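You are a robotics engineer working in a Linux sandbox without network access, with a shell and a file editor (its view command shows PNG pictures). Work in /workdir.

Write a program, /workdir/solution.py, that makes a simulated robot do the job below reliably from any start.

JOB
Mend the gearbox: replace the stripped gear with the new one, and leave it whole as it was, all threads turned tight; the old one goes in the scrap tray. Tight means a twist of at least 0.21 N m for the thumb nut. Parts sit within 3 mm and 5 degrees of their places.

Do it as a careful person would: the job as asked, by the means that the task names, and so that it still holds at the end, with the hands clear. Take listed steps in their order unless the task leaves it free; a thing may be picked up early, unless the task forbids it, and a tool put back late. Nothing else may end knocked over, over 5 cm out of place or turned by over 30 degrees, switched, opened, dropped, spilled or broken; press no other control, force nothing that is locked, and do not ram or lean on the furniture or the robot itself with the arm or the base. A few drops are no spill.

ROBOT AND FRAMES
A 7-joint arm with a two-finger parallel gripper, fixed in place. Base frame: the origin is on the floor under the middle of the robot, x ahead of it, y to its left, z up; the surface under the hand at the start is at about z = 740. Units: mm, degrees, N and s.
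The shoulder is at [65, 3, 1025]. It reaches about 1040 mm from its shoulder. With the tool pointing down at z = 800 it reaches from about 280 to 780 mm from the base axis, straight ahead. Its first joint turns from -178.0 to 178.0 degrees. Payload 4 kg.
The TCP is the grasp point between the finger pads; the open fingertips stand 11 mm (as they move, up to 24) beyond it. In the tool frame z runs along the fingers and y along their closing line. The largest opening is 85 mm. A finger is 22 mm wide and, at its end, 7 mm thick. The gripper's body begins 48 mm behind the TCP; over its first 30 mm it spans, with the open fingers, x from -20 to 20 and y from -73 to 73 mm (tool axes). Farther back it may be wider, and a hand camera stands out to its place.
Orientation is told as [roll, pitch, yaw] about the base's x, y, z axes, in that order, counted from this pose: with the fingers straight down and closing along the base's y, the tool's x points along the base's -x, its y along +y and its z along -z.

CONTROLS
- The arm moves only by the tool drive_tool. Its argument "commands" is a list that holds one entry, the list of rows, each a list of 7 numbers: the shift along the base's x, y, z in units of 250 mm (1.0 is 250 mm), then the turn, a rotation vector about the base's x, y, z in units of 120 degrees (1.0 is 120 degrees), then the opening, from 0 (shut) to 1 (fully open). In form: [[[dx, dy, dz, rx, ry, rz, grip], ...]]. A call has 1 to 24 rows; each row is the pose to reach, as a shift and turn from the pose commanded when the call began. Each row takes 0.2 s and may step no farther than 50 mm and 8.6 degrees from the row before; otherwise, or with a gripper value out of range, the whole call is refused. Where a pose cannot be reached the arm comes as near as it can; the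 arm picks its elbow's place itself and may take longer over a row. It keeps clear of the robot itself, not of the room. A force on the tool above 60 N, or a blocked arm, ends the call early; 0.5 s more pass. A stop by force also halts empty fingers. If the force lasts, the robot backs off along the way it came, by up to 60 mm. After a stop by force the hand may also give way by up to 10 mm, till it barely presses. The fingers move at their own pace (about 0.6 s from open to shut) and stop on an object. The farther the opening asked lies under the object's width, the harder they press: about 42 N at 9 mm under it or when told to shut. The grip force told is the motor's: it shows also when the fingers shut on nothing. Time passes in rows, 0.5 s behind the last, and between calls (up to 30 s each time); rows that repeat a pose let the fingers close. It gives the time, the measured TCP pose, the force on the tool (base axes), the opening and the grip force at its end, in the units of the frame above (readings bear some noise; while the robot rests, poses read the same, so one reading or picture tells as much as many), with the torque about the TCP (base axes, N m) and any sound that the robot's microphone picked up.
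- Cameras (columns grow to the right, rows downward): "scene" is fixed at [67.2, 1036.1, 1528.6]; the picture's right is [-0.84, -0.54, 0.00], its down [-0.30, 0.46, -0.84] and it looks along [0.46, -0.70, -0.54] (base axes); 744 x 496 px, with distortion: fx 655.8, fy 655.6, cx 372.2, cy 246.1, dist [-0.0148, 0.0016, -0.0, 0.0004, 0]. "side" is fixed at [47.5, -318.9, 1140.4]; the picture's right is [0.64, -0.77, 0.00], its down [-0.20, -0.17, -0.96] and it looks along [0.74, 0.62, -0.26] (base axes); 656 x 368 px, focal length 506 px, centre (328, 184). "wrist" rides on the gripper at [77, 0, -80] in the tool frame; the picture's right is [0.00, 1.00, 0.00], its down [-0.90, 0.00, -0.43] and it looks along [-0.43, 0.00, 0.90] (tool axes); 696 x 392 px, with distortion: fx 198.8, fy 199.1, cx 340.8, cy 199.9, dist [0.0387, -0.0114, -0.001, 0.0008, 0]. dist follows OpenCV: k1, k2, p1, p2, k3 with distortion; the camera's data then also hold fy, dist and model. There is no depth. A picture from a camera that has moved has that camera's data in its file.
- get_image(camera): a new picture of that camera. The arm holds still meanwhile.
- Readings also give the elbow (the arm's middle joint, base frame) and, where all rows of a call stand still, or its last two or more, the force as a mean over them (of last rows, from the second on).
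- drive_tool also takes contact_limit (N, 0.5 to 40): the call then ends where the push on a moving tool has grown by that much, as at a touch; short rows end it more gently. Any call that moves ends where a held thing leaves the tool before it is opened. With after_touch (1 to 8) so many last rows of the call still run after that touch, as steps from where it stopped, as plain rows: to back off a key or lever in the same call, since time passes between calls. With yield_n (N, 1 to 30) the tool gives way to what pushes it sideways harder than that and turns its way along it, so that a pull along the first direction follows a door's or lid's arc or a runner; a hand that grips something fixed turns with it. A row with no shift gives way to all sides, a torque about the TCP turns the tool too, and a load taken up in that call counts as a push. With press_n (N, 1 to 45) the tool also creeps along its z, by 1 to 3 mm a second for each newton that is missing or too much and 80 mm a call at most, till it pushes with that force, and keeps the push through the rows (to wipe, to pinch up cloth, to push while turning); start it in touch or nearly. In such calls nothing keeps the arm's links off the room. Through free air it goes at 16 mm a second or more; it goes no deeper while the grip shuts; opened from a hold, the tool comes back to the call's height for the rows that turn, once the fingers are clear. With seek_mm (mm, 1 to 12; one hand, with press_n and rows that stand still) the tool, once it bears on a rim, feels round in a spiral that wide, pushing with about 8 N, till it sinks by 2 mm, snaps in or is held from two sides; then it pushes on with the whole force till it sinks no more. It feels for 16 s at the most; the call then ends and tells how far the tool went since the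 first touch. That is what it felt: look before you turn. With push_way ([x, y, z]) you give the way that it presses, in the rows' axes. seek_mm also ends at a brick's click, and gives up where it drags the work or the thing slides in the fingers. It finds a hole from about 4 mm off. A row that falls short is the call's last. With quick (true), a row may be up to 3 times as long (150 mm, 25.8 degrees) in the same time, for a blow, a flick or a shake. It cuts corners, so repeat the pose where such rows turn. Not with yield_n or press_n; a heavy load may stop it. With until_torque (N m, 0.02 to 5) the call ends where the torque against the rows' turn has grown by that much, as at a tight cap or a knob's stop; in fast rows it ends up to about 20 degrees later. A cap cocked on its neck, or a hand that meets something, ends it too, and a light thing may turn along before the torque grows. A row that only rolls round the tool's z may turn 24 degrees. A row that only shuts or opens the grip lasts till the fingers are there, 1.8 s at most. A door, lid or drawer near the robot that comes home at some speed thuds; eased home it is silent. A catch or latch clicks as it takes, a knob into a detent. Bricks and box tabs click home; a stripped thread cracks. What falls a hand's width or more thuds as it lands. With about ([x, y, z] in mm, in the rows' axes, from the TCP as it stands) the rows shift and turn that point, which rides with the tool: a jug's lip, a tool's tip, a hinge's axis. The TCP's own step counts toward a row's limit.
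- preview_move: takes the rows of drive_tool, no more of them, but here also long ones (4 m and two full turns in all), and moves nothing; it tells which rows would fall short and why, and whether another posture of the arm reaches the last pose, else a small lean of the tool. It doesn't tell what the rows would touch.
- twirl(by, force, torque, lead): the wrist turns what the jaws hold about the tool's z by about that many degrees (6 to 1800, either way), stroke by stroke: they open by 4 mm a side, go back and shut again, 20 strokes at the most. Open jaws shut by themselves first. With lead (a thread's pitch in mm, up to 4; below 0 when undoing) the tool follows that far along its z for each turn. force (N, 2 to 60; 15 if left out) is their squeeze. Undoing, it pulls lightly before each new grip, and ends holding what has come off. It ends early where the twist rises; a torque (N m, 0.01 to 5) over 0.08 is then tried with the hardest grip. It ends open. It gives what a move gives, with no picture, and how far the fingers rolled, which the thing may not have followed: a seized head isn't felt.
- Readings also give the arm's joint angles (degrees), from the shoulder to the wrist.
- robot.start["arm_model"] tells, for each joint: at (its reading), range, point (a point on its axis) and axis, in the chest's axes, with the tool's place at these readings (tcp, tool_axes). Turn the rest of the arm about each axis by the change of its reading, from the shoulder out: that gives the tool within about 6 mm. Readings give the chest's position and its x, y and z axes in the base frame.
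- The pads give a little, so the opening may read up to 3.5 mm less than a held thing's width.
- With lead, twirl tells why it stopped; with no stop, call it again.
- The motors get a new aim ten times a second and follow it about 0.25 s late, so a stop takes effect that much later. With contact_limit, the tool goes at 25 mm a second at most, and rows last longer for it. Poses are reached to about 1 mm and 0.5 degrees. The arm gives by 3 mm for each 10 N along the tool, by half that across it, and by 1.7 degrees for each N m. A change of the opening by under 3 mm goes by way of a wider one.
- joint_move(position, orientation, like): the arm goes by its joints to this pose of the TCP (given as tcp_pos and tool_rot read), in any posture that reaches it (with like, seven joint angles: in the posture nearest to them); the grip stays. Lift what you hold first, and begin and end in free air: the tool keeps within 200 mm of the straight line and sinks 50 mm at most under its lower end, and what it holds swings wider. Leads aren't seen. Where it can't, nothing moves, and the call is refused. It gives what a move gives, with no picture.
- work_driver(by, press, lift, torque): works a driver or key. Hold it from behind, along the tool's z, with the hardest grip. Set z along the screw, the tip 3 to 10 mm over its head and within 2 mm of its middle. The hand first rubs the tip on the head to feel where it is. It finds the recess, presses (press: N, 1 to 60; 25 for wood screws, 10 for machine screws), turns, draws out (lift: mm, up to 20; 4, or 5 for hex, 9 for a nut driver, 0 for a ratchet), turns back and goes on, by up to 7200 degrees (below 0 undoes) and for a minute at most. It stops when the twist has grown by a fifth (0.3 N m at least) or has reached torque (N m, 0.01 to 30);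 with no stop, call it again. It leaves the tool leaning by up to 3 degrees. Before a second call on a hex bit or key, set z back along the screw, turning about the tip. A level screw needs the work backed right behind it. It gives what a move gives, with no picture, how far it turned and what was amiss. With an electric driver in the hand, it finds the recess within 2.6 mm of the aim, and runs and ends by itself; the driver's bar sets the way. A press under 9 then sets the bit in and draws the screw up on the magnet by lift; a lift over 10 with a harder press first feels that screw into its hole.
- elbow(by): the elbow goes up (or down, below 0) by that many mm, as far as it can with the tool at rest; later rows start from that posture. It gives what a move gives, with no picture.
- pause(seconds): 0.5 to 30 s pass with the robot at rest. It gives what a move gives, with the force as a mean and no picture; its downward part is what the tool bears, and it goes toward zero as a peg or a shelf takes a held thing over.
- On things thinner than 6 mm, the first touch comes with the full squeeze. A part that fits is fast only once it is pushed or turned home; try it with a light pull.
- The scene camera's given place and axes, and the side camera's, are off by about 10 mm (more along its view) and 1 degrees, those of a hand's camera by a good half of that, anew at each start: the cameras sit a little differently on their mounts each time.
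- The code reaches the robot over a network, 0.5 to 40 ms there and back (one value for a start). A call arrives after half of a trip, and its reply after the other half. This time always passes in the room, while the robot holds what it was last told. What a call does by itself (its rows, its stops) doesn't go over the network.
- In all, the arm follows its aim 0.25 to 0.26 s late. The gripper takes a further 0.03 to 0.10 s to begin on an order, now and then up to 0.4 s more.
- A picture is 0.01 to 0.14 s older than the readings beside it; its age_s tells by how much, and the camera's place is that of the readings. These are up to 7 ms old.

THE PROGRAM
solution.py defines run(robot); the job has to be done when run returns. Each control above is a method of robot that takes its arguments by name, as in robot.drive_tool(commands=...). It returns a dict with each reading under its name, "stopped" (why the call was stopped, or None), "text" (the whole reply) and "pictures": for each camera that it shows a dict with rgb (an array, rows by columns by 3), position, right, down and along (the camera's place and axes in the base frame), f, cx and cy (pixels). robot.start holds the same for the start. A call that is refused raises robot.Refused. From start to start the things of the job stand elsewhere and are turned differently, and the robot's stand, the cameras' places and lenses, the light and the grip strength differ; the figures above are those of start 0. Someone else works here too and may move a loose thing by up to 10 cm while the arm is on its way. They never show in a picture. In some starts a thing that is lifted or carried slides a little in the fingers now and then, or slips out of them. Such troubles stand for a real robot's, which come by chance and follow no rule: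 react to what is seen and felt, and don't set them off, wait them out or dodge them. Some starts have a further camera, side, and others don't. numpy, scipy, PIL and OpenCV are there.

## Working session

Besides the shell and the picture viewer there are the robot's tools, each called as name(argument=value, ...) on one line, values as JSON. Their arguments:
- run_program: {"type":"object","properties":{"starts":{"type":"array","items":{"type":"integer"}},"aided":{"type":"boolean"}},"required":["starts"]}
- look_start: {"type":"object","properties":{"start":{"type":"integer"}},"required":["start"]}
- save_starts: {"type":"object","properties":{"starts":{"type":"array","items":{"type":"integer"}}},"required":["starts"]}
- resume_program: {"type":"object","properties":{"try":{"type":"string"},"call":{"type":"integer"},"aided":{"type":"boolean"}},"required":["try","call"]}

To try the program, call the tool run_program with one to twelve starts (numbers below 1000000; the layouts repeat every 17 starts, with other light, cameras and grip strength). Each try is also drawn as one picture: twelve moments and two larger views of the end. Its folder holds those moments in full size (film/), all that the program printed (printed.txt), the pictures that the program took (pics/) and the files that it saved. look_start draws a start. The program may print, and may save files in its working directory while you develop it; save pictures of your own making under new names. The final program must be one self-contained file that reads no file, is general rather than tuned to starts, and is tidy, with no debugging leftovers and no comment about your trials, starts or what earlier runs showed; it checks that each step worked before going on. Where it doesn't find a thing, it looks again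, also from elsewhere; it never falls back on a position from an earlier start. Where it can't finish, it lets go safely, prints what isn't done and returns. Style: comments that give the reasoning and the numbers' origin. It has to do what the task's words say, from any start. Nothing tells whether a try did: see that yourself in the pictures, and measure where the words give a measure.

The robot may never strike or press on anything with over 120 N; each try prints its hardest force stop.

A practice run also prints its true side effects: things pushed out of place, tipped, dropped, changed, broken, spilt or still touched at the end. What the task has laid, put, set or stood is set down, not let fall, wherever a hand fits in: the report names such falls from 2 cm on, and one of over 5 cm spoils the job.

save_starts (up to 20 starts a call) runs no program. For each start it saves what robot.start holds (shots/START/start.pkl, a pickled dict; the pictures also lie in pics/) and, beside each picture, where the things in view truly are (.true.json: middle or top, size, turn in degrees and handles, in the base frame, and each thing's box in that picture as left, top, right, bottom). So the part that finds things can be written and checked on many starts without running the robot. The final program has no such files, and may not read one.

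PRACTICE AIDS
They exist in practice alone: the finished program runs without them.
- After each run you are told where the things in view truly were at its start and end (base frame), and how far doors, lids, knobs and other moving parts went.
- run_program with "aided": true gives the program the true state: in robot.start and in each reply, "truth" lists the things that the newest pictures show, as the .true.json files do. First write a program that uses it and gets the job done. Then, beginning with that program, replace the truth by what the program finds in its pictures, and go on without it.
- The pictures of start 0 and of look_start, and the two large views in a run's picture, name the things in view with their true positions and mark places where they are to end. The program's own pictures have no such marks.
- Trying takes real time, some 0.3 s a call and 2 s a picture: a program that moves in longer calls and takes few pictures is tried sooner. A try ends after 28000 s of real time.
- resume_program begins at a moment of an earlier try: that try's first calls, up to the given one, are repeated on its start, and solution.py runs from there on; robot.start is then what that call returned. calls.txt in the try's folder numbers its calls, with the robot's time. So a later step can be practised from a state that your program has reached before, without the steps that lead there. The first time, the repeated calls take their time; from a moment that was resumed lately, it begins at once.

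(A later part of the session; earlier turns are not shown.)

View /workdir/pics/m.png

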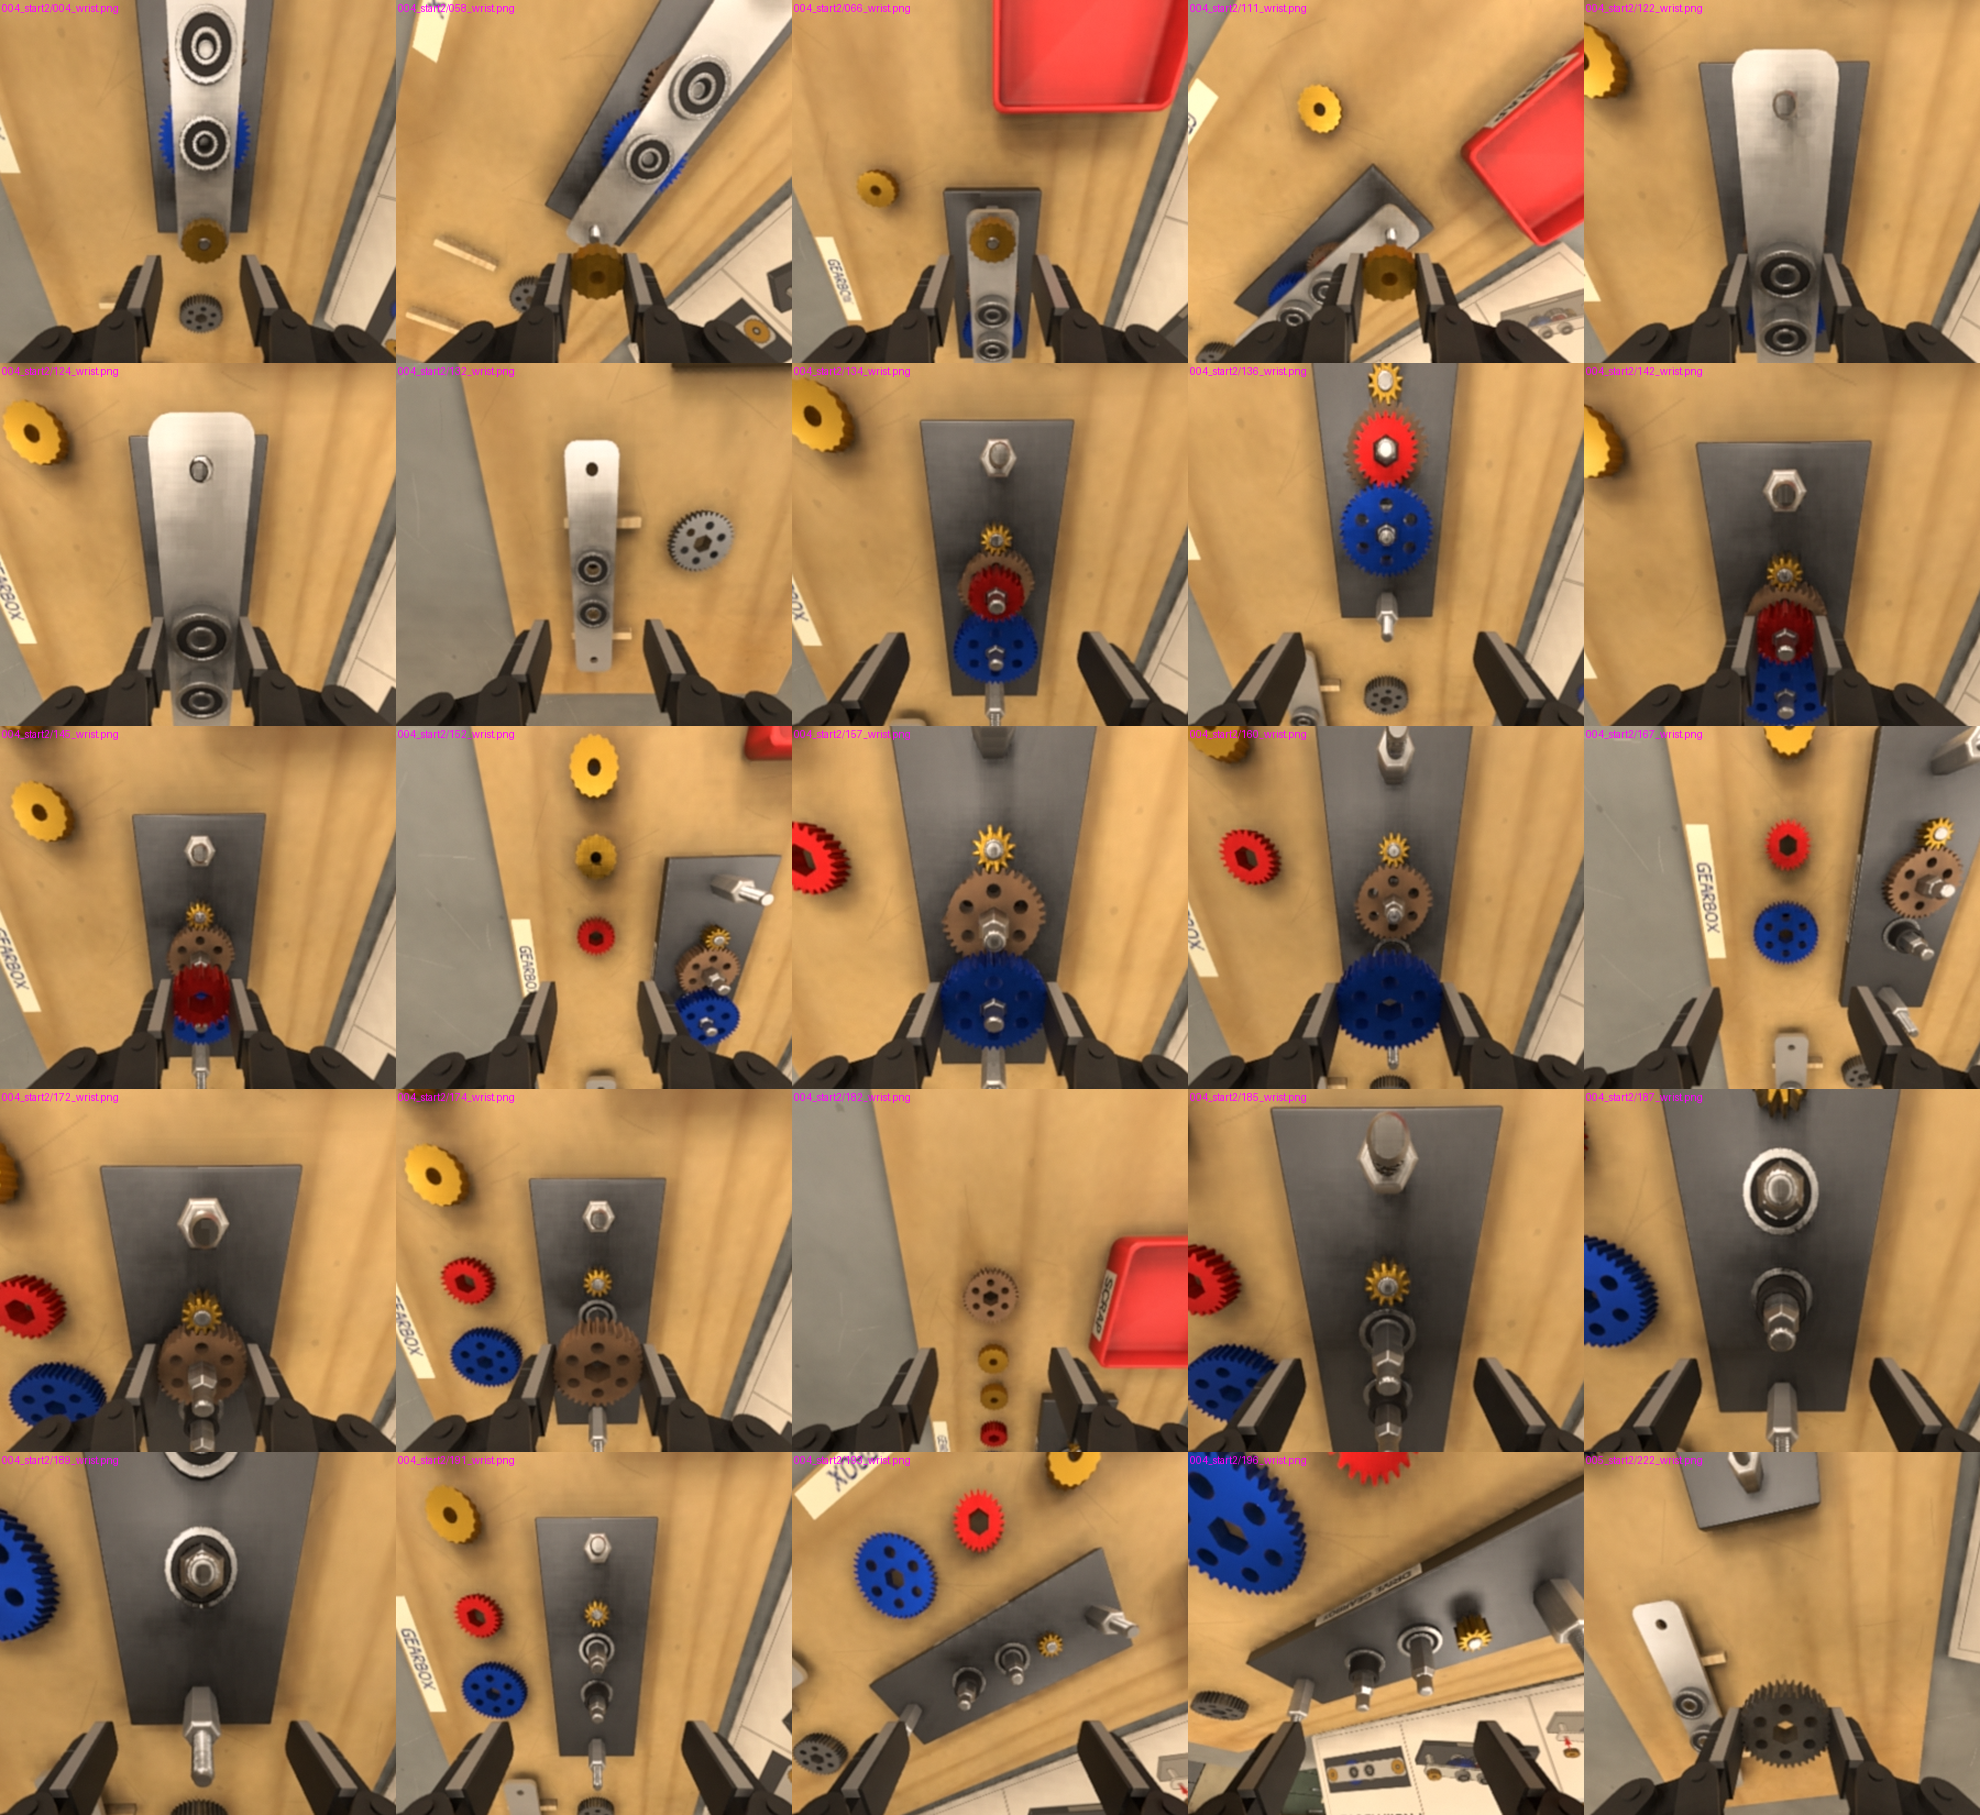

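```bash
cd /workdir && cat dev/e3.py dev/e4.py; python3 - <<'E'
import pickle,numpy as np
for s in (0,1,2,5,9,13,19):
    r=pickle.load(open(f'shots/{s}/start.pkl','rb')); print(s,r['chest position'],r['tcp_pos'],r['tool_rot'],{k:v for k,v in r['pictures']['wrist'].items() if k in('f','fy','cx','cy','dist')},r['pictures']['wrist']['rgb'].shape)
print(r['arm_model']); print(r.keys()); print({k:v for k,v in r['pictures']['wrist'].items() if k!='rgb'})
E
```

```text
def run(robot):
    a=Arm(robot); t0=time.time()
    c=np.array(find(robot.start,'gearbox cover')[0]['centre'])[:2]
    try:
        a.call('joint_move',position=[c[0]-60,c[1],930],orientation=[0,0,-90],like=[np.degrees(np.arctan2(c[1],c[0]-120)),40,0,75,0,65,90]); print(a.r['joint angles']); a.pic()
        for sgn in (-1,1):
            n=c+(0,86*sgn); z=827
            a.move((*n,860),(0,0,-90),gap=42); a.pic(); settle(a,(*n,z),(0,0,-90))
            for i in range(10):
                roll(a,-168-a.r['joint angles'][6],pre=40)
                a.move((*n,z+.5),(0,0,a.r['tool_rot'][2]))
                d=168-a.r['joint angles'][6]
                roll(a,d,pre=0 if i==0 else 24); z+=d/360*1.25
                if i>=6:
                    a.by((0,0,4),step=2,contact_limit=4)
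                    if not a.r['stopped'] and a.r['force'][2]>-4: break
                    a.move((*n,z))
            a.move((*n,865)); show(a.pic(),'thumb nut')
            put(a,c+(-95,130+25*sgn),754,30); print(time.time()-t0)
        pick(a,c+(0,8),792,36); a.pic(); a.by((0,0,25),step=5,contact_limit=10); show(a.pic(),'gearbox cover','large gear','small gear')
        a.by((0,0,25)); put(a,c+(-85,-245+8),757,36); show(a.pic(),'gearbox cover')
        for d,z in ((0,830),(-70,850)):
            a.move((*(c+(0,d)),z),(0,0,-90),gap=85); a.pic()
        a.move((*c,850))
        pick(a,c+(0,16),784,30); a.pic(); a.by((0,0,35),step=5,contact_limit=10); show(a.pic(),'large gear','small gear','stripped gear'); a.by((0,0,20))
        put(a,c+(-95,40),753,30);a.pic()
        pick(a,c+(0,-25.5),784,53); a.pic(); a.by((0,0,35),step=5,contact_limit=10); show(a.pic(),'large gear','small gear','stripped gear'); a.by((0,0,20))
        put(a,c+(-95,-30),753,53);a.pic()
        pick(a,c+(0,16),771,45); a.pic(); a.by((0,0,45),step=5,contact_limit=10); show(a.pic(),'large gear','small gear','stripped gear'); a.by((0,0,20))
        put(a,c+(-95,220),753,45);a.pic()
        a.move((*c,860),gap=85)
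        for d,z,rpy in (((0,0),790,(0,0,-90)),((0,-60),790,(0,0,-90)),((0,-100),790,(0,0,-90)),((0,0),860,(0,0,-90)),((0,0),860,(0,0,-30)),((-10,0),835,(0,-30,-30))):
            a.move((*(c+d),z),rpy); a.pic()
        a.move((*(c+(0,-200)),900),(0,0,-90)); a.pic('side');a.pic('scene')
        print(time.time()-t0)
    finally: save()
def run(robot):
    a=Arm(robot); a.v=False
    c=np.array([640.,-90])
    try:
        for amp in (0.02,0.3,2):
            P=[]
            for i in range(6):
                a.by((0,0,amp*(-1)**i)); P.append(a.pos-(0,0,amp*(1-i%2)))
            print(amp,np.round(P-np.mean(P,0),1).tolist())
        def trial(name,xy,w,ztop,zend,tests):
            for dx,dy,da in tests:
                a.move((xy[0]+dx,xy[1]+dy,ztop),(0,0,-90+da)); a.move((xy[0]+dx,xy[1]+dy,zend-5),step=4,contact_limit=10); a.say(f'{name} {dx} {dy} {da} short {a.pos[2]-zend:.1f}')
                if (dx,dy,da)!=tests[-1]: a.move((*a.cp[:2],ztop),step=15)
            show(a.pic(),name)
        pick(a,(639,-301),753.5,45,yaw=-100); a.say('got'); z=a.pos[2]+18; a.move((639,-301,860)); show(a.pic(),'new gear'); a.move((640,-74,860),(0,0,-90))
        trial('new gear',c+(0,16),45,z+42,z,[(0,0,0),(1,0,0),(2,0,0),(3.5,0,0),(0,-2,0),(0,0,2.5),(0,0,5),(0,0,10),(0,0,20),(0,0,30),(0,0,-5),(0,0,0.01)])
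        a.by((0,0,0),gap=58); a.move((640,-74,860))
        pick(a,(546,-118),753.5,53); a.say('got'); z=a.pos[2]+30.5; a.move((546,-118,860)); a.move((640,-115.5,860))
        trial('large gear',c+(0,-25.5),53,z+30,z,[(0,0,0),(1.5,0,0),(0,0,5),(0,0,10),(0,0,0.01)])
        a.by((0,0,0),gap=66); a.move((640,-115.5,860))
        pick(a,(547,-49),753.5,30); a.say('got'); z=a.pos[2]+30.5; a.move((547,-49,860)); a.move((640,-74,860))
        trial('small gear',c+(0,16),30,z+30,z,[(0,0,0),(0,0,4),(0,0,7.5),(0,0,0.01)])
        a.by((0,0,0),gap=44); a.move((640,-74,860)); show(a.pic(),'new gear','large gear','small gear')
        pick(a,(552,-326),757,36); a.say('got'); z=a.pos[2]+35; a.move((552,-326,860)); a.move((640,-82,860))
        trial('gearbox cover',c+(0,8),36,z+25,z,[(0,0,0),(1,0,0),(2,0,0),(3,0,0),(0,2,0),(0,0,1),(0,0,0.01)])
        a.by((0,0,0),gap=50); a.move((640,-82,860)); show(a.pic(),'gearbox cover')
        pick(a,(547,15),755,30); a.say('got'); z=a.pos[2]+65; a.move((547,15,860)); a.move((640,-4,860))
        trial('thumb nut',c+(0,86),30,z+5,z-6,[(0,0,0),(1,0,0),(2,0,0),(3,0,0),(0,0,0.01)])
        a.v=True
        a.by((0,0,0),(0,0,-120),astep=23.5,press_n=4,until_torque=0.15); show(a.pic(),'thumb nut')
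        for i in range(12):
            a.v=False
            a.by((0,0,0),gap=40); a.by((0,0,0),(0,0,240),astep=23.5); a.move((640,-4,a.cp[2]),(0,0,30)); a.by((0,0,0),gap=24)
            a.v=True
            r=a.by((0,0,0),(0,0,-240),astep=23.5,until_torque=0.15)
            a.cp[2]+=0; 
            if i%3==0: show(a.pic(),'thumb nut')
            if r['stopped']: break
            a.v=False; a.by((0,0,-0.83))
        a.by((0,0,0),gap=40); a.move((640,-4,827),(0,0,-60)); a.by((0,0,0),gap=0)
        for i in range(8):
            a.by((0,0,0),(0,0,-6),astep=3,hold=2)
        a.by((0,0,0),gap=44); a.move((640,-4,860),(0,0,-90)); show(a.pic(),'thumb nut')
    finally: save()
0 [0.2, 0.0, 1024.8] [458.6, -37.7, 1084.1] [0.0, -0.1, -0.1] {'f': 198.8, 'cx': 340.8, 'cy': 199.9, 'fy': 199.1, 'dist': array([ 0.0387, -0.0114, -0.001 ,  0.0008,  0.    ])} (392, 696, 3)
1 [-0.1, 0.1, 1024.9] [447.5, 107.4, 1103.2] [0.1, -0.1, 0.0] {'f': 198.8, 'cx': 340.8, 'cy': 199.9, 'fy': 199.1, 'dist': array([ 0.0387, -0.0114, -0.001 ,  0.0008,  0.    ])} (392, 696, 3)
2 [-0.1, -0.0, 1024.8] [439.2, 136.1, 1024.6] [0.0, 0.0, 0.0] {'f': 198.8, 'cx': 340.8, 'cy': 199.9, 'fy': 199.1, 'dist': array([ 0.0387, -0.0114, -0.001 ,  0.0008,  0.    ])} (392, 696, 3)
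5 [-0.1, 0.2, 1024.8] [350.5, 277.3, 1000.2] [0.0, 0.0, 0.0] {'f': 198.8, 'cx': 340.8, 'cy': 199.9, 'fy': 199.1, 'dist': array([ 0.0387, -0.0114, -0.001 ,  0.0008,  0.    ])} (392, 696, 3)
9 [-0.2, -0.0, 1025.0] [519.7, -158.5, 1030.2] [0.0, 0.0, 0.0] {'f': 198.8, 'cx': 340.8, 'cy': 199.9, 'fy': 199.1, 'dist': array([ 0.0387, -0.0114, -0.001 ,  0.0008,  0.    ])} (392, 696, 3)
13 [0.2, -0.1, 1024.9] [449.4, 97.6, 1057.1] [0.0, 0.0, 0.0] {'f': 198.8, 'cx': 340.8, 'cy': 199.9, 'fy': 199.1, 'dist': array([ 0.0387, -0.0114, -0.001 ,  0.0008,  0.    ])} (392, 696, 3)
19 [-0.2, -0.0, 1024.8] [337.5, -324.2, 1063.1] [0.0, 0.0, 0.0] {'f': 198.8, 'cx': 340.8, 'cy': 199.9, 'fy': 199.1, 'dist': array([ 0.0387, -0.0114, -0.001 ,  0.0008,  0.    ])} (392, 696, 3)
{'at': [-47.64, 16.14, 2.66, 84.18, -0.75, 79.7, -129.68], 'range': [[-175.0, 175.0], [-126.0, 126.0], [-175.0, 175.0], [2.0, 145.0], [-175.0, 175.0], [-117.0, 117.0], [-175.0, 175.0]], 'point': [[60.0, 0.0, -128.4], [56.0, -3.6, 0.0], [90.7, -51.1, 202.1], [135.0, -90.2, 404.1], [270.8, -244.0, 366.7], [337.5, -324.1, 347.8], [337.6, -324.0, 180.4]], 'axis': [[0.0, 0.0, 1.0], [0.7389, 0.6738, 0.0], [-0.1873, 0.2054, -0.9606], [0.7682, 0.6401, -0.0129], [-0.628, 0.7574, 0.1788], [0.7698, 0.6383, 0.0], [0.0001, -0.0001, 1.0]], 'slides': [False, False, False, False, False, False, False], 'tcp': [337.6, -324.0, 38.3], 'tool_axes': [[-1.0, 0.0002, 0.0001], [0.0002, 1.0, 0.0001], [-0.0001, 0.0001, -1.0]]}
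dict_keys(['stopped', 'text', 'clock', 'tcp_pos', 'tool_rot', 'force', 'ft_torque', 'finger_gap', 'finger_force', 'joint angles', 'elbow', 'chest position', 'chest axes', 'pictures', 'arm_model'])
{'position': array([ 260.8, -324.3, 1142.3]), 'right': array([ 1.2e-03,  1.0e+00, -4.0e-04]), 'down': array([ 9.024e-01, -9.000e-04,  4.308e-01]), 'along': array([ 4.308e-01, -9.000e-04, -9.024e-01]), 'f': 198.8, 'cx': 340.8, 'cy': 199.9, 'fy': 199.1, 'dist': array([ 0.0387, -0.0114, -0.001 ,  0.0008,  0.    ]), 'model': 'radial', 'age_s': 0.092}
```

```bash
cd /workdir && mkdir -p src && cat > src/p1.py <<'E'
"""Mend the gearbox: strip it down, scrap the stripped gear, and build it up with the new one.

Everything is found with the wrist camera, whose true place on the hand is first measured on
the cover's bearings. Each part is then moved by the same loop: look, pick, place, look again.
A part that slips, slides or is moved by someone is simply found anew by the next look.

Units are mm, degrees, N and N m. Poses are 4 x 4 matrices in the robot's base frame.
"""
import itertools

import cv2
import numpy as np
from scipy.optimize import least_squares
from scipy.spatial.transform import Rotation


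class Trouble(Exception):
    """A step did not turn out as it should; the text tells what was seen or felt."""


# ---------------------------------------------------------------- poses

def shift(x=0.0, y=0.0, z=0.0, rx=0.0, ry=0.0, rz=0.0):
    """The pose with this position and rotation vector."""
    pose = np.eye(4)
    pose[:3, :3] = Rotation.from_rotvec([rx, ry, rz], degrees=True).as_matrix()
    pose[:3, 3] = x, y, z
    return pose


def outward(pose, points):
    """Points given in the pose's own frame, told in the frame around it."""
    return np.asarray(points, float) @ pose[:3, :3].T + pose[:3, 3]


def inward(pose, points):
    return (np.asarray(points, float) - pose[:3, 3]) @ pose[:3, :3]


def between(first, second):
    """The second pose as seen from the first."""
    return np.linalg.inv(first) @ second


def raised(pose, by):
    return shift(z=by) @ pose


def yaw_of(pose):
    return np.degrees(np.arctan2(pose[1, 0] - pose[0, 1], pose[0, 0] + pose[1, 1]))


def tilt_of(pose):
    return np.degrees(np.arccos(min(1.0, abs(pose[2, 2]))))


def levelled(pose, z):
    return shift(pose[0, 3], pose[1, 3], z, rz=yaw_of(pose))


def wrap(angle, period=360.0):
    return (angle + period / 2) % period - period / 2


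def apart(first, second):
    """Level distance of two poses."""
    return np.linalg.norm(first[:2, 3] - second[:2, 3])


# ---------------------------------------------------------------- the kit

# An outline maps points of the plane (complex numbers) to their distance from its edge,
# negative inside.

def disc(radius, at=0.0):
    return lambda p: abs(p - at) - radius


def box(length, width, corner=0.0, at=0.0):
    def outline(p):
        x = abs(p.real - at) - (length / 2 - corner)
        y = abs(p.imag) - (width / 2 - corner)
        beyond = np.sqrt(np.maximum(x, 0) ** 2 + np.maximum(y, 0) ** 2)
        return beyond + np.minimum(np.maximum(x, y), 0) - corner
    return outline


def pierced(solid, *holes):
    return lambda p: np.maximum.reduce([solid(p)] + [-hole(p) for hole in holes])


def joined(*solids):
    return lambda p: np.minimum.reduce([solid(p) for solid in solids])


def gear_outline(teeth, hole=0.0, hole_circle=0.0, phase=0.0):
    """A 20 DP spur gear (module 1.27) with a half-inch hex bore; x points at a corner of it."""
    pitch_radius = teeth * 1.27 / 2

    def outline(p):
        radius, angle = abs(p), np.arctan2(p.imag, p.real)
        height = radius - pitch_radius
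        flank = abs(wrap(angle - phase, 2 * np.pi / teeth)) * radius - 1.0 + 0.36 * height
        edge = np.minimum(np.maximum(flank, height - 1.27), height + 1.59)
        angle = abs(wrap(angle, np.pi / 3))
        x, y = radius * np.cos(angle), radius * np.sin(angle)
        edge = np.maximum(edge, 6.35 - 0.866 * x - 0.5 * y)
        return np.maximum(edge, hole - np.sqrt((x - hole_circle) ** 2 + y ** 2)) if hole else edge
    return outline


class Shape:
    """A rigid thing as prisms (outline, bottom, top), listed from the uppermost down.

    Its frame lies in the middle of its underside. size is half its length and width, symmetry
    the turn after which it is the same again, and hue a test of its top's colour.
    """

    def __init__(self, prisms, size, symmetry, hue=lambda red, blue: True):
        self.prisms, self.size, self.symmetry, self.hue = prisms, size, symmetry, hue
        self.height = max(top for _, _, top in prisms)
        self.corners = np.array(list(itertools.product(
            (-size[0], size[0]), (-size[1], size[1]), (0, self.height))))

    def distance(self, points):
        flat, z = points[..., 0] + 1j * points[..., 1], points[..., 2]
        return np.minimum.reduce([np.maximum(outline(flat), z - top)
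                                  for outline, _, top in self.prisms])


# The kit's sizes, measured with the calibrated camera; heights count from the board's top.
GEAR_THICK = 12.3
SHAFT_A, SHAFT_B, PINION, STUD = 16.5, -25.4, 47.0, 86.0    # places along the gearbox
LOWER_GEAR, UPPER_GEAR, COVER_LEVEL, NUT_LEVEL = 17.9, 30.2, 44.4, 49.5    # undersides
HEX_TOP, SHAFT_TOP, STUD_TOP = 42.2, 52.5, 64.2
SEAL_LEVEL = 57.1
PLATE_THICK, BOARD_THICK, RAIL_HEIGHT, TRAY_FLOOR = 12.5, 11.5, 10.0, 3.5
TABLE_Z = 740.0             # told by the task; only a first guess for the search
PITCH = 1.25                # the studs are M8

# Hue tests get log(R / G) and log(B / G), balanced on the grey base plate.
NEW_GEAR = Shape([(gear_outline(36, 3.1, 14.2), 0, GEAR_THICK)], (24, 24), 60,
                 lambda red, blue: abs(red) < 0.2 and abs(blue) < 0.2)
OLD_GEAR = Shape(NEW_GEAR.prisms, (24, 24), 60,
                 lambda red, blue: 0.12 < red < 0.8 and blue < -0.1)
LARGE_GEAR = Shape([(gear_outline(42, 3.7, 16.3), 0, GEAR_THICK)], (28, 28), 60,
                   lambda red, blue: blue - red > 0.6)
SMALL_GEAR = Shape([(gear_outline(24), 0, GEAR_THICK)], (16.5, 16.5), 60,
                   lambda red, blue: red > 0.7)
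NUT = Shape([(pierced(disc(14.5), disc(3.9)), 0, 14.0)], (15, 15), 20,
            lambda red, blue: red < 0.6 and blue < -0.3)
SEAL = Shape([(pierced(disc(11.3), disc(7.2)), 0, 0)], (11.3, 11.3), 1)
COVER = Shape([(joined(*(pierced(disc(11.3, at), disc(7.2, at)) for at in (SHAFT_A, SHAFT_B))),
                12.7, 12.7),
               (joined(*(pierced(disc(14.3, at), disc(4.8, at)) for at in (SHAFT_A, SHAFT_B))),
                5.1, 12.7),
               (pierced(box(204, 36, 8), disc(4.3, STUD), disc(4.3, -STUD)), 0, 5.1)],
              (102, 18), 360)
PLATE = Shape([(box(210, 80), 0, PLATE_THICK)], (105, 40), 180)
TRAY = Shape([(pierced(box(110, 110, 10), box(102, 102, 6)), 0, 28.0)], (55, 55), 90,
             SMALL_GEAR.hue)
RAILS = Shape([(joined(box(8, 60, at=55), box(8, 60, at=-55)), 0, RAIL_HEIGHT)], (59, 30), 180)
BOARD = Shape([(box(800, 300), -BOARD_THICK, 0)], (400, 150), 180)
E
cat > src/p2.py <<'E'


# ---------------------------------------------------------------- seeing

def fingertip(gap):
    """How far the fingertips stand beyond the TCP: they swing on links 57 mm long."""
    return 24.3 - 57.15 + np.sqrt(57.15 ** 2 - (gap / 2 - 6) ** 2)


class Camera:
    """The wrist camera's lens, and its mount (its pose in the tool frame)."""

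    def __init__(self, picture, tool):
        self.matrix = np.array([[picture["f"], 0, picture["cx"]],
                                [0, picture.get("fy", picture["f"]), picture["cy"]], [0, 0, 1]])
        self.dist = np.array(picture.get("dist", np.zeros(5)), float)
        pose = shift(*picture["position"])
        axes = np.transpose([picture[axis] for axis in ("right", "down", "along")])
        pose[:3, :3] = Rotation.from_matrix(axes).as_matrix()
        self.told_mount = self.mount = between(tool, pose)
        rows, columns = picture["rgb"].shape[:2]
        grid = np.dstack(np.meshgrid(np.arange(columns), np.arange(rows))).astype(float)
        flat = cv2.undistortPoints(grid.reshape(-1, 1, 2), self.matrix, self.dist)
        self.rays = np.dstack([flat.reshape(grid.shape), np.ones((rows, columns))])
        # The lens model folds back in the picture's corners, so these are left out.
        self.usable = np.linalg.norm(grid - self.matrix[:2, 2], axis=2) < 1.55 * picture["f"]

    def pixels(self, points):
        """Pixels of points in the camera's frame; what lies out of sight lands far outside."""
        depth = np.maximum(points[..., 2], 1.0)
        x, y = points[..., 0] / depth, points[..., 1] / depth
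        k1, k2, p1, p2, k3 = self.dist
        r2 = np.minimum(x * x + y * y, 3.0)
        gain = 1 + r2 * (k1 + r2 * (k2 + r2 * k3)) + 2 * np.clip(p1 * y + p2 * x, -0.1, 0.1)
        bent = np.stack([x * gain + p2 * r2, y * gain + p1 * r2], -1)
        return np.clip(bent * np.diag(self.matrix)[:2] + self.matrix[:2, 2], -9999, 9999)


class View:
    """One wrist picture, with the tool's pose and the pixels that the hand doesn't hide."""

    def __init__(self, camera, rgb, tool, gap):
        self.camera, self.tool = camera, tool
        self.rgb = np.asarray(rgb, np.float32)
        self.open = camera.usable.astype(np.uint8)
        inner, tip = gap / 2, fingertip(gap)
        pad = list(itertools.product((-11, 11), (inner - 1, inner + 8), (tip, tip - 38)))
        links = (list(itertools.product((-14, 14), (inner + 5, inner + 20), (tip - 22, tip - 38)))
                 + list(itertools.product((-20, 20), (inner - 3, inner + 38), (tip - 44,)))
                 + list(itertools.product((-20, 20), (0, 76), (-70, -90))))
        for side, corners in itertools.product((-1, 1), (pad, links)):
            self.hide(outward(tool, np.multiply(corners, (1, side, 1))))

    @property
    def pose(self):
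        return self.tool @ self.camera.mount

    def project(self, points):
        return self.camera.pixels(inward(self.pose, points))

    def hide(self, corners):
        """Leave out what lies behind the solid with these corners."""
        hull = cv2.convexHull(self.project(corners).round().astype(np.int32))
        cv2.fillConvexPoly(self.open, hull, 0)
        cv2.polylines(self.open, [hull], True, 0, 4)

    def sample(self, points, blur=0.0):
        """The colours at a grid of points, and which of them are in sight."""
        at = self.project(points).astype(np.float32)
        rgb = cv2.GaussianBlur(self.rgb, (0, 0), blur) if blur else self.rgb
        return (cv2.remap(rgb, at, None, cv2.INTER_LINEAR, borderMode=cv2.BORDER_REPLICATE),
                cv2.remap(self.open, at, None, cv2.INTER_NEAREST) > 0)


def grid_of(half_x, half_y, step, z=0.0):
    x, y = np.meshgrid(*(step * np.arange(-int(half / step), int(half / step) + 1)
                         for half in (half_x, half_y)))
    return np.dstack([x, y, np.full(x.shape, z)])


def hue_of(rgb):
    """log(R / G) and log(B / G), which light and shade hardly change."""
    logs = np.log(np.asarray(rgb) + 6.0)
    return logs[..., ::2] - logs[..., 1:2]


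TILE = 10


class Tiles:
    """Small squares of a picture, sampled at every step-th pixel, that hold a shape's edges.

    Metal glares and the hand casts shade, so no colour is assumed: in each tile, every face of
    the shape and the ground take whatever colour fits best there.
    """

    def __init__(self, view, shape, pose, step):
        self.shape, self.step, self.eye = shape, step, view.pose[:3, 3]
        self.focal = view.camera.matrix[0, 0]
        side = TILE * step
        corners = view.project(outward(pose, shape.corners))
        limit = np.array(view.open.shape[::-1]) - 1
        low = np.clip(corners.min(0) - side / 2, 0, limit).astype(int)
        high = np.clip(corners.max(0) + side / 2, 0, limit).astype(int)
        starts = np.mgrid[low[0]:high[0] + 1:side, low[1]:high[1] + 1:side].reshape(2, -1, 1)
        at = starts + np.mgrid[0:side:step, 0:side:step].reshape(2, 1, -1)
        column, row = np.minimum(at, limit[:, None, None])
        self.rays = view.camera.rays[row, column] @ view.pose[:3, :3].T
        seen = cv2.erode(view.open, np.ones((2 * step - 1,) * 2, np.uint8))[row, column] > 0
        seen &= (column == at[0]) & (row == at[1]) & (self.rays[..., 2] < -0.2)
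        self.rays[~seen] = 0, 0, -1
        self.seen = seen[..., None].astype(np.float32)
        areas = self.faces(pose).sum(1)
        keep = (seen.sum(1) > 30) & (areas.max(1) < 0.95 * seen.sum(1))
        self.rays, self.seen = self.rays[keep], self.seen[keep]
        self.count = self.seen.sum((1, 2))
        rgb = cv2.GaussianBlur(view.rgb, (0, 0), 0.6 * step) if step > 1 else view.rgb
        rgb = rgb[row[keep], column[keep]] * self.seen
        self.rgb = (rgb - rgb.sum(1, keepdims=True) / self.count[:, None, None]) * self.seen

    def faces(self, pose):
        """The share that each prism's top and wall, and last the ground, has of each pixel."""
        eye, rays = inward(pose, self.eye), (self.rays @ pose[:3, :3]).astype(np.float32)
        fall = np.maximum(-rays[..., 2], 0.05)
        slope = (rays[..., 0] + 1j * rays[..., 1]) / fall
        # An edge is blurred over about 1.2 samples to each side.
        sharpness = fall * float(self.focal / (1.2 * self.step * max(eye[2], 30.0)))
        left, shares = self.seen[..., 0], []
        for outline, bottom, top in self.shape.prisms:
            levels = np.linspace(top, bottom, min(6, 1 + int(np.ceil((top - bottom) / 2.5))))
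            edges = [outline(complex(*eye[:2]) + slope * float(eye[2] - z)) for z in levels]
            upper = 0.5 - 0.5 * np.tanh(edges[0] * sharpness)
            whole = 0.5 - 0.5 * np.tanh(np.minimum.reduce(edges) * sharpness)
            shares += [left * upper, left * (whole - upper)]
            left = left * (1 - whole)
        return np.stack(shares + [left], -1)

    def explain(self, pose):
        """The faces' shares, the solver for their colours, and what they leave unexplained."""
        faces = self.faces(pose)
        across = faces.transpose(0, 2, 1)
        solver = np.linalg.inv(across @ faces + 0.3 * np.eye(faces.shape[2], dtype="f")) @ across
        return faces, solver, self.rgb - faces @ (solver @ self.rgb)

    def spread(self, rgb):
        """Each tile's variance, with a floor of 4 grey levels for the camera's grain."""
        return (rgb ** 2).sum((1, 2)) / (3 * self.count) + 4.0 ** 2

    def match(self, pose):
        """The share of the tiles' contrast that the shape explains, from 0 to 1."""
        share = 1 - self.spread(self.explain(pose)[2]) / self.spread(self.rgb)
        return float(share @ self.count / (self.count.sum() + 50))

    def equations(self, pose, nudges):
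        """Normal equations for the amounts of these nudges; cluttered tiles weigh little."""
        faces, solver, rest = self.explain(pose)
        colours = solver @ self.rgb
        weight = self.spread(rest)[:, None, None] ** -0.5
        slopes = []
        for nudge in nudges:
            change = (self.faces(pose @ shift(*nudge)) - faces) @ colours
            slopes.append(((change - faces @ (solver @ change)) * weight).ravel())
        slopes = np.array(slopes, float)
        return slopes @ slopes.T, slopes @ (rest * weight).ravel()


SLIDE, FLAT, UPRIGHT, FREE = (0, 1), (0, 1, 5), (0, 1, 2, 5), (0, 1, 2, 3, 4, 5)


def fit(shape, pose, views, freedom, steps=(4, 2, 1)):
    """Move the shape along the free axes, coarse to fine, until its edges meet the pictures'."""
    turn = np.degrees(0.05 / shape.size[0])
    nudges = np.diag([0.05, 0.05, 0.05, turn, turn, turn])[list(freedom)]
    for step in steps:
        tiles = [Tiles(view, shape, pose, step) for view in views]
        for _ in range(8):
            matrix, pull = map(sum, zip(*(each.equations(pose, nudges) for each in tiles)))
            amounts = np.linalg.solve(matrix + 0.02 / step ** 2 * np.eye(len(nudges)), pull)
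            pose = pose @ shift(*np.clip(amounts, -30 * step, 30 * step) @ nudges)
            if abs(amounts).max() < 0.4 * step ** 2:
                break
    return pose


def match(shape, pose, view):
    return Tiles(view, shape, pose, 1).match(pose)


def best_turn(shape, pose, views):
    """Try every turn of a gear: its teeth would catch a fit one tooth off."""
    tiles = [Tiles(view, shape, pose, 1) for view in views]
    return max((pose @ shift(rz=turn) for turn in np.arange(0, shape.symmetry, 2.0)),
               key=lambda turned: sum(each.match(turned) for each in tiles))


def top_hue(shape, pose, view):
    outline, _, top = shape.prisms[-1]
    points = grid_of(*shape.size, 1.0, top)
    rgb, seen = view.sample(outward(pose, points))
    seen &= outline(points[..., 0] + 1j * points[..., 1]) < -1
    return np.median(hue_of(rgb[seen]), 0) if seen.any() else np.full(2, np.nan)


def search(shape, view, middle, reach, grey=0.0, count=3):
    """Rough level poses where the shape may stand, at middle's height and within reach of it.

    The picture is redrawn as seen from above. A place scores by how much of the colours' spread
    is explained by parting them into the shape's tops, its holes and the ground around it.
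    """
    step = float(np.clip(min(shape.size) / 16, 1.2, 5.0))
    points = outward(shift(*middle[:3, 3]), grid_of(*[reach + shape.size[0]] * 2, step, shape.height))
    rgb, seen = view.sample(points, blur=0.25 * step)
    if not seen.any():
        return []
    left, top, width, height = cv2.boundingRect(seen.astype(np.uint8))
    points, rgb, seen = (each[top:top + height, left:left + width] for each in (points, rgb, seen))
    colour = np.dstack([hue_of(rgb) - grey, 0.7 * np.log(rgb.mean(2) / 128 + 0.05)])
    layers = (np.dstack([colour, np.ones(seen.shape)]) * seen[..., None]).astype(np.float32)
    power = (layers[..., :3] ** 2).sum(2)
    near = np.linalg.norm(points[..., :2] - middle[:2, 3], axis=2) <= reach
    stencil = grid_of(*[np.hypot(*shape.size) + 4 * step] * 2, step)
    stencil = stencil[..., 0] + 1j * stencil[..., 1]

    def regions(yaw):
        flat = stencil * np.exp(-1j * np.radians(yaw))
        edges = [outline(flat) for outline, _, _ in shape.prisms]
        solid, band = edges[-1] < 0, abs(edges[-1]) < 4 * step
        within = box(*np.multiply(shape.size, 1.7), 0.85 * min(shape.size))(flat) < 0
        mark = (edges[0] < 0) & (len(edges) > 1)
        return np.array([solid & band & ~mark, ~solid & band & within, ~solid & band & ~within, mark], "f")

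    def summed(image, mask):
        return cv2.filter2D(image, -1, mask, borderType=cv2.BORDER_CONSTANT)

    if shape.symmetry <= 60:
        choices = [(0.0, np.mean([regions(yaw) for yaw in range(0, 60, 7)], 0))]
    else:
        choices = ((yaw, regions(yaw)) for yaw in
                   np.arange(0, shape.symmetry, np.degrees(6 * step / shape.size[0])))
    best, best_yaw = np.zeros(seen.shape), np.zeros(seen.shape)
    for yaw, masks in choices:
        sums = [summed(layers, mask) for mask in masks if mask.any()]
        whole = sum(sums)
        explained = [(each[..., :3] ** 2).sum(2) / (each[..., 3] + 0.01) for each in sums + [whole]]
        spread = summed(power, masks.sum(0)) - explained[-1] + 0.01 * masks.sum()
        score = (sum(explained[:-1]) - explained[-1]) / spread * whole[..., 3] / masks.sum()
        score *= near & shape.hue(*(sums[0][..., k] / (sums[0][..., 3] + 0.01) for k in (0, 1)))
        best_yaw[score > best] = yaw
        best = np.maximum(best, score)
    poses = []
    while len(poses) < count and best.max() > 0.1:
        row, column = np.unravel_index(best.argmax(), best.shape)
        poses.append(shift(*points[row, column, :2], middle[2, 3], rz=best_yaw[row, column]))
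        SCORES.append(best.max())
        cv2.circle(best, (int(column), int(row)), int(min(shape.size) / step), 0, -1)
    return poses
SCORES=[]
E
cat > dev/off.py <<'E'
import pickle,time,sys,glob,json
exec(open('src/p1.py').read()); exec(open('src/p2.py').read())
np.set_printoptions(precision=2,suppress=True,linewidth=220)
DOWN=np.diag([-1.,1,-1,1])
def toolpose(p,r):
    T=shift(*p); T[:3,:3]=Rotation.from_euler('xyz',r,degrees=True).as_matrix(); return T@DOWN
def load(run,mount=None):
    L=[(k,r) for n,k,r in pickle.load(open(f'runs/{run}/log.pkl','rb')) if n=='get_image' and k['camera']=='wrist']
    cam=Camera(L[0][1]['pictures']['wrist'],toolpose(*L[0][0]['pose']))
    if mount is not None: cam.mount=mount
    vs=[]; gap=85
    for n,k,r in pickle.load(open(f'runs/{run}/log.pkl','rb')):
        gap=r.get('finger_gap',gap)
        if n=='get_image' and k['camera']=='wrist':
            v=View(cam,r['pictures']['wrist']['rgb'],toolpose(*k['pose']),gap); v.truth=r.get('truth'); v.gap=gap; vs.append(v)
    return cam,vs
def tr(v,n): return [o for o in v.truth if o['name']==n]
def P(T): return np.array([*T[:3,3],yaw_of(T),tilt_of(T)])
def overlay(v,shape,pose,sc=3,pad=15,size=None):
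    c=v.project(outward(pose,shape.corners)); lo=np.clip(c.min(0)-pad,0,(690,386)).astype(int); hi=np.clip(c.max(0)+pad,lo+5,(695,391)).astype(int)
    if size: sc=size/max(hi-lo)
    xs,ys=np.meshgrid(np.arange(lo[0],hi[0],1/sc),np.arange(lo[1],hi[1],1/sc)); xs=xs.astype('f'); ys=ys.astype('f')
    im=cv2.remap(v.rgb,xs,ys,cv2.INTER_CUBIC).clip(0,255).astype(np.uint8); rays=cv2.remap(v.camera.rays.astype('f'),xs,ys,cv2.INTER_LINEAR)@v.pose[:3,:3].T@pose[:3,:3]; eye=inward(pose,v.pose[:3,3])
    for o,b,t in shape.prisms:
        m=(o(complex(*eye[:2])+(rays[...,0]+1j*rays[...,1])/-rays[...,2]*(eye[2]-t))<0).astype(np.uint8); im[(m-cv2.erode(m,np.ones((2,2),np.uint8)))+(cv2.dilate(m,np.ones((2,2),np.uint8))-m)>0]=(0,255,0)
    m=cv2.remap(v.open,xs,ys,cv2.INTER_NEAREST); im[m-cv2.erode(m,np.ones((3,3),np.uint8))>0]=(255,0,255)
    return im
def sheet(ims,cols,name='pics/a.png'):
    h=max(i.shape[0] for i in ims); w=max(i.shape[1] for i in ims); M=np.zeros((h*((len(ims)+cols-1)//cols),w*cols,3),np.uint8)
    for k,i in enumerate(ims): M[k//cols*h:k//cols*h+i.shape[0],k%cols*w:k%cols*w+i.shape[1]]=i
    cv2.imwrite(name,M[...,::-1])
E
cat > dev/t4.py <<'E'
exec(open('dev/off.py').read())
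out={}
for s in (1,3,5,7,8,10,14,15):
    cam,vs=load(f'006_start{s}'); c=np.array(tr(vs[0],'gearbox cover')[0]['centre']); t=time.time()
    SCORES.clear(); ps=search(SEAL,vs[0],shift(620,0,808.6),500,count=6); print(s,c,[(P(p)[:2]-c[:2]).round().tolist() for p in ps],np.array(SCORES),'%.2f s'%(time.time()-t))
    obs=[]; t=time.time()
    for j,v in enumerate(vs[2:12]):
        for i,u in enumerate((16.5,-25.4)):
            ps=search(SEAL,v,shift(c[0],c[1]+u,808.6),18,count=1)
            if not ps: print('none',j,i); continue
            p=fit(SEAL,ps[0],[v],(0,1,2),(1,1)); obs.append((v,i,v.project(p[:3,3]),j,match(SEAL,p,v)))
    def f(x):
        cam.mount=cam.told_mount@shift(*x[:6]); G=shift(c[0]+x[6],c[1]+x[7],751.5+x[8],rz=90+x[9])
        return np.concatenate([v.project(outward(G,((16.5,-25.4)[i],0,SEAL_LEVEL)))-uv for v,i,uv,j,m in obs])
    r=least_squares(f,np.zeros(10),loss='soft_l1',f_scale=.2); f(r.x); out[s]=cam.mount
    print('   ',r.x,'rms %.3f'%np.std(r.fun),'match',np.array([o[4] for o in obs]).min(),'%.1f s'%(time.time()-t)); print('      ',np.linalg.norm(r.fun.reshape(-1,2),axis=1))
pickle.dump(out,open('dev/mountsB.pkl','wb'))
E
python3 dev/t4.py
```

```text
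1 [690.  10. 803.] [[2.0, 22.0], [2.0, -20.0], [16.0, 238.0], [90.0, 238.0], [2.0, 93.0], [-221.0, -144.0]] [0.74 0.71 0.38 0.34 0.34 0.3 ] 0.44 s
    [ 2.59  2.72 -2.78 -0.27  0.64  0.32 -0.09  0.13  0.24 -0.04] rms 0.163 match 0.48527249693870544 0.4 s
       [0.17 0.13 0.18 0.4  0.31 0.39 0.08 0.25 0.12 0.21 0.14 0.25 0.2  0.12 0.23 0.47 0.1  0.1  0.11 0.06]
3 [640. -90. 803.] [[-4.0, 17.0], [-4.0, -25.0], [-6.0, 86.0], [-4.0, -89.0], [11.0, 244.0], [-368.0, -4.0]] [0.64 0.59 0.5  0.32 0.29 0.28] 0.37 s
    [-1.07 -4.45 -4.74 -0.    0.32  0.18  0.04  0.13  0.51  0.27] rms 0.130 match 0.45595407485961914 0.4 s
       [0.05 0.26 0.11 0.06 0.31 0.11 0.37 0.3  0.12 0.17 0.1  0.15 0.14 0.09 0.17 0.1  0.25 0.04 0.18 0.14]
5 [640. -40. 803.] [[5.0, 8.0], [5.0, -38.0], [-217.0, -186.0], [104.0, 243.0], [23.0, 242.0], [-126.0, -40.0]] [0.62 0.62 0.36 0.35 0.34 0.28] 0.38 s
    [-3.04 -2.27 19.81 -0.27 -1.12 -1.59  0.23  0.   -0.97  1.51] rms 11.785 match 0.12561537325382233 0.5 s
       [ 0.37  0.05 24.43 30.18 19.77 35.55  2.52 29.97  2.97  3.47 13.34  7.01 31.35  6.    2.67 34.    0.93  0.18  0.18  0.07]
7 [690. -40. 803.] [[2.0, 21.0], [2.0, -19.0], [16.0, 232.0], [-213.0, 184.0], [86.0, 231.0], [-202.0, 180.0]] [0.52 0.49 0.35 0.31 0.28 0.27] 0.37 s
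    [  1.63   9.51 -13.37   0.08   0.21   0.1   -0.02  -0.04   0.67  -0.08] rms 0.146 match 0.4999430477619171 0.4 s
       [0.07 0.09 0.05 0.07 0.29 0.21 0.33 0.06 0.26 0.24 0.28 0.05 0.12 0.13 0.16 0.53 0.04 0.13 0.05 0.15]
8 [690. -40. 803.] [[4.0, 20.0], [4.0, -21.0], [15.0, 238.0], [92.0, 239.0], [-220.0, -93.0], [-126.0, -27.0]] [0.74 0.63 0.36 0.32 0.27 0.26] 0.37 s
    [ 3.61  1.48 -5.14 -0.87 -0.1   0.43 -0.01  0.11  1.11 -0.41] rms 0.183 match 0.4177226424217224 0.4 s
       [0.38 0.39 0.23 0.19 0.1  0.31 0.18 0.22 0.13 0.06 0.04 0.22 0.32 0.42 0.13 0.5  0.14 0.21 0.3  0.11]
10 [640.  10. 803.] [[3.0, -27.0], [2.0, 15.0], [0.0, 86.0], [18.0, 229.0], [92.0, 230.0], [-121.0, 32.0]] [0.72 0.71 0.36 0.36 0.35 0.29] 0.37 s
    [-3.7   0.79 -3.37 -0.71  0.75 -0.05 -0.04  0.1   0.56  0.37] rms 0.419 match 0.4219980537891388 0.4 s
       [0.86 0.78 0.42 0.45 0.79 1.26 0.34 0.41 0.66 0.73 0.31 0.2  0.2  0.19 0.15 0.32 0.57 0.8  0.58 0.44]
14 [740. 110. 803.] [[1.0, -20.0], [1.0, 23.0], [8.0, 227.0], [-412.0, -51.0], [-391.0, -54.0], [0.0, 84.0]] [0.67 0.62 0.31 0.31 0.3  0.28] 0.39 s
    [ 4.02 -3.18  3.62 -0.36  0.17 -0.21 -0.02 -0.26  0.77  0.05] rms 0.295 match 0.47085699439048767 0.4 s
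       [0.32 0.43 0.12 0.07 0.03 0.32 0.36 0.26 0.16 0.03 0.07 0.24 0.88 0.72 0.17 0.32 0.61 0.96 0.26 0.1 ]
15 [ 640. -190.  803.] [[-9.0, 17.0], [-9.0, -26.0], [-8.0, -80.0], [-12.0, 84.0], [-138.0, -6.0], [-135.0, 70.0]] [0.63 0.57 0.3  0.26 0.26 0.25] 0.37 s
    [ 3.86 -4.35  4.63  0.52  0.27 -0.51 -0.2   0.08 -0.06 -0.47] rms 0.194 match 0.38816913962364197 0.4 s
       [0.45 0.59 0.03 0.29 0.34 0.31 0.21 0.14 0.27 0.28 0.37 0.17 0.18 0.29 0.06 0.26 0.13 0.09 0.21 0.19]
```

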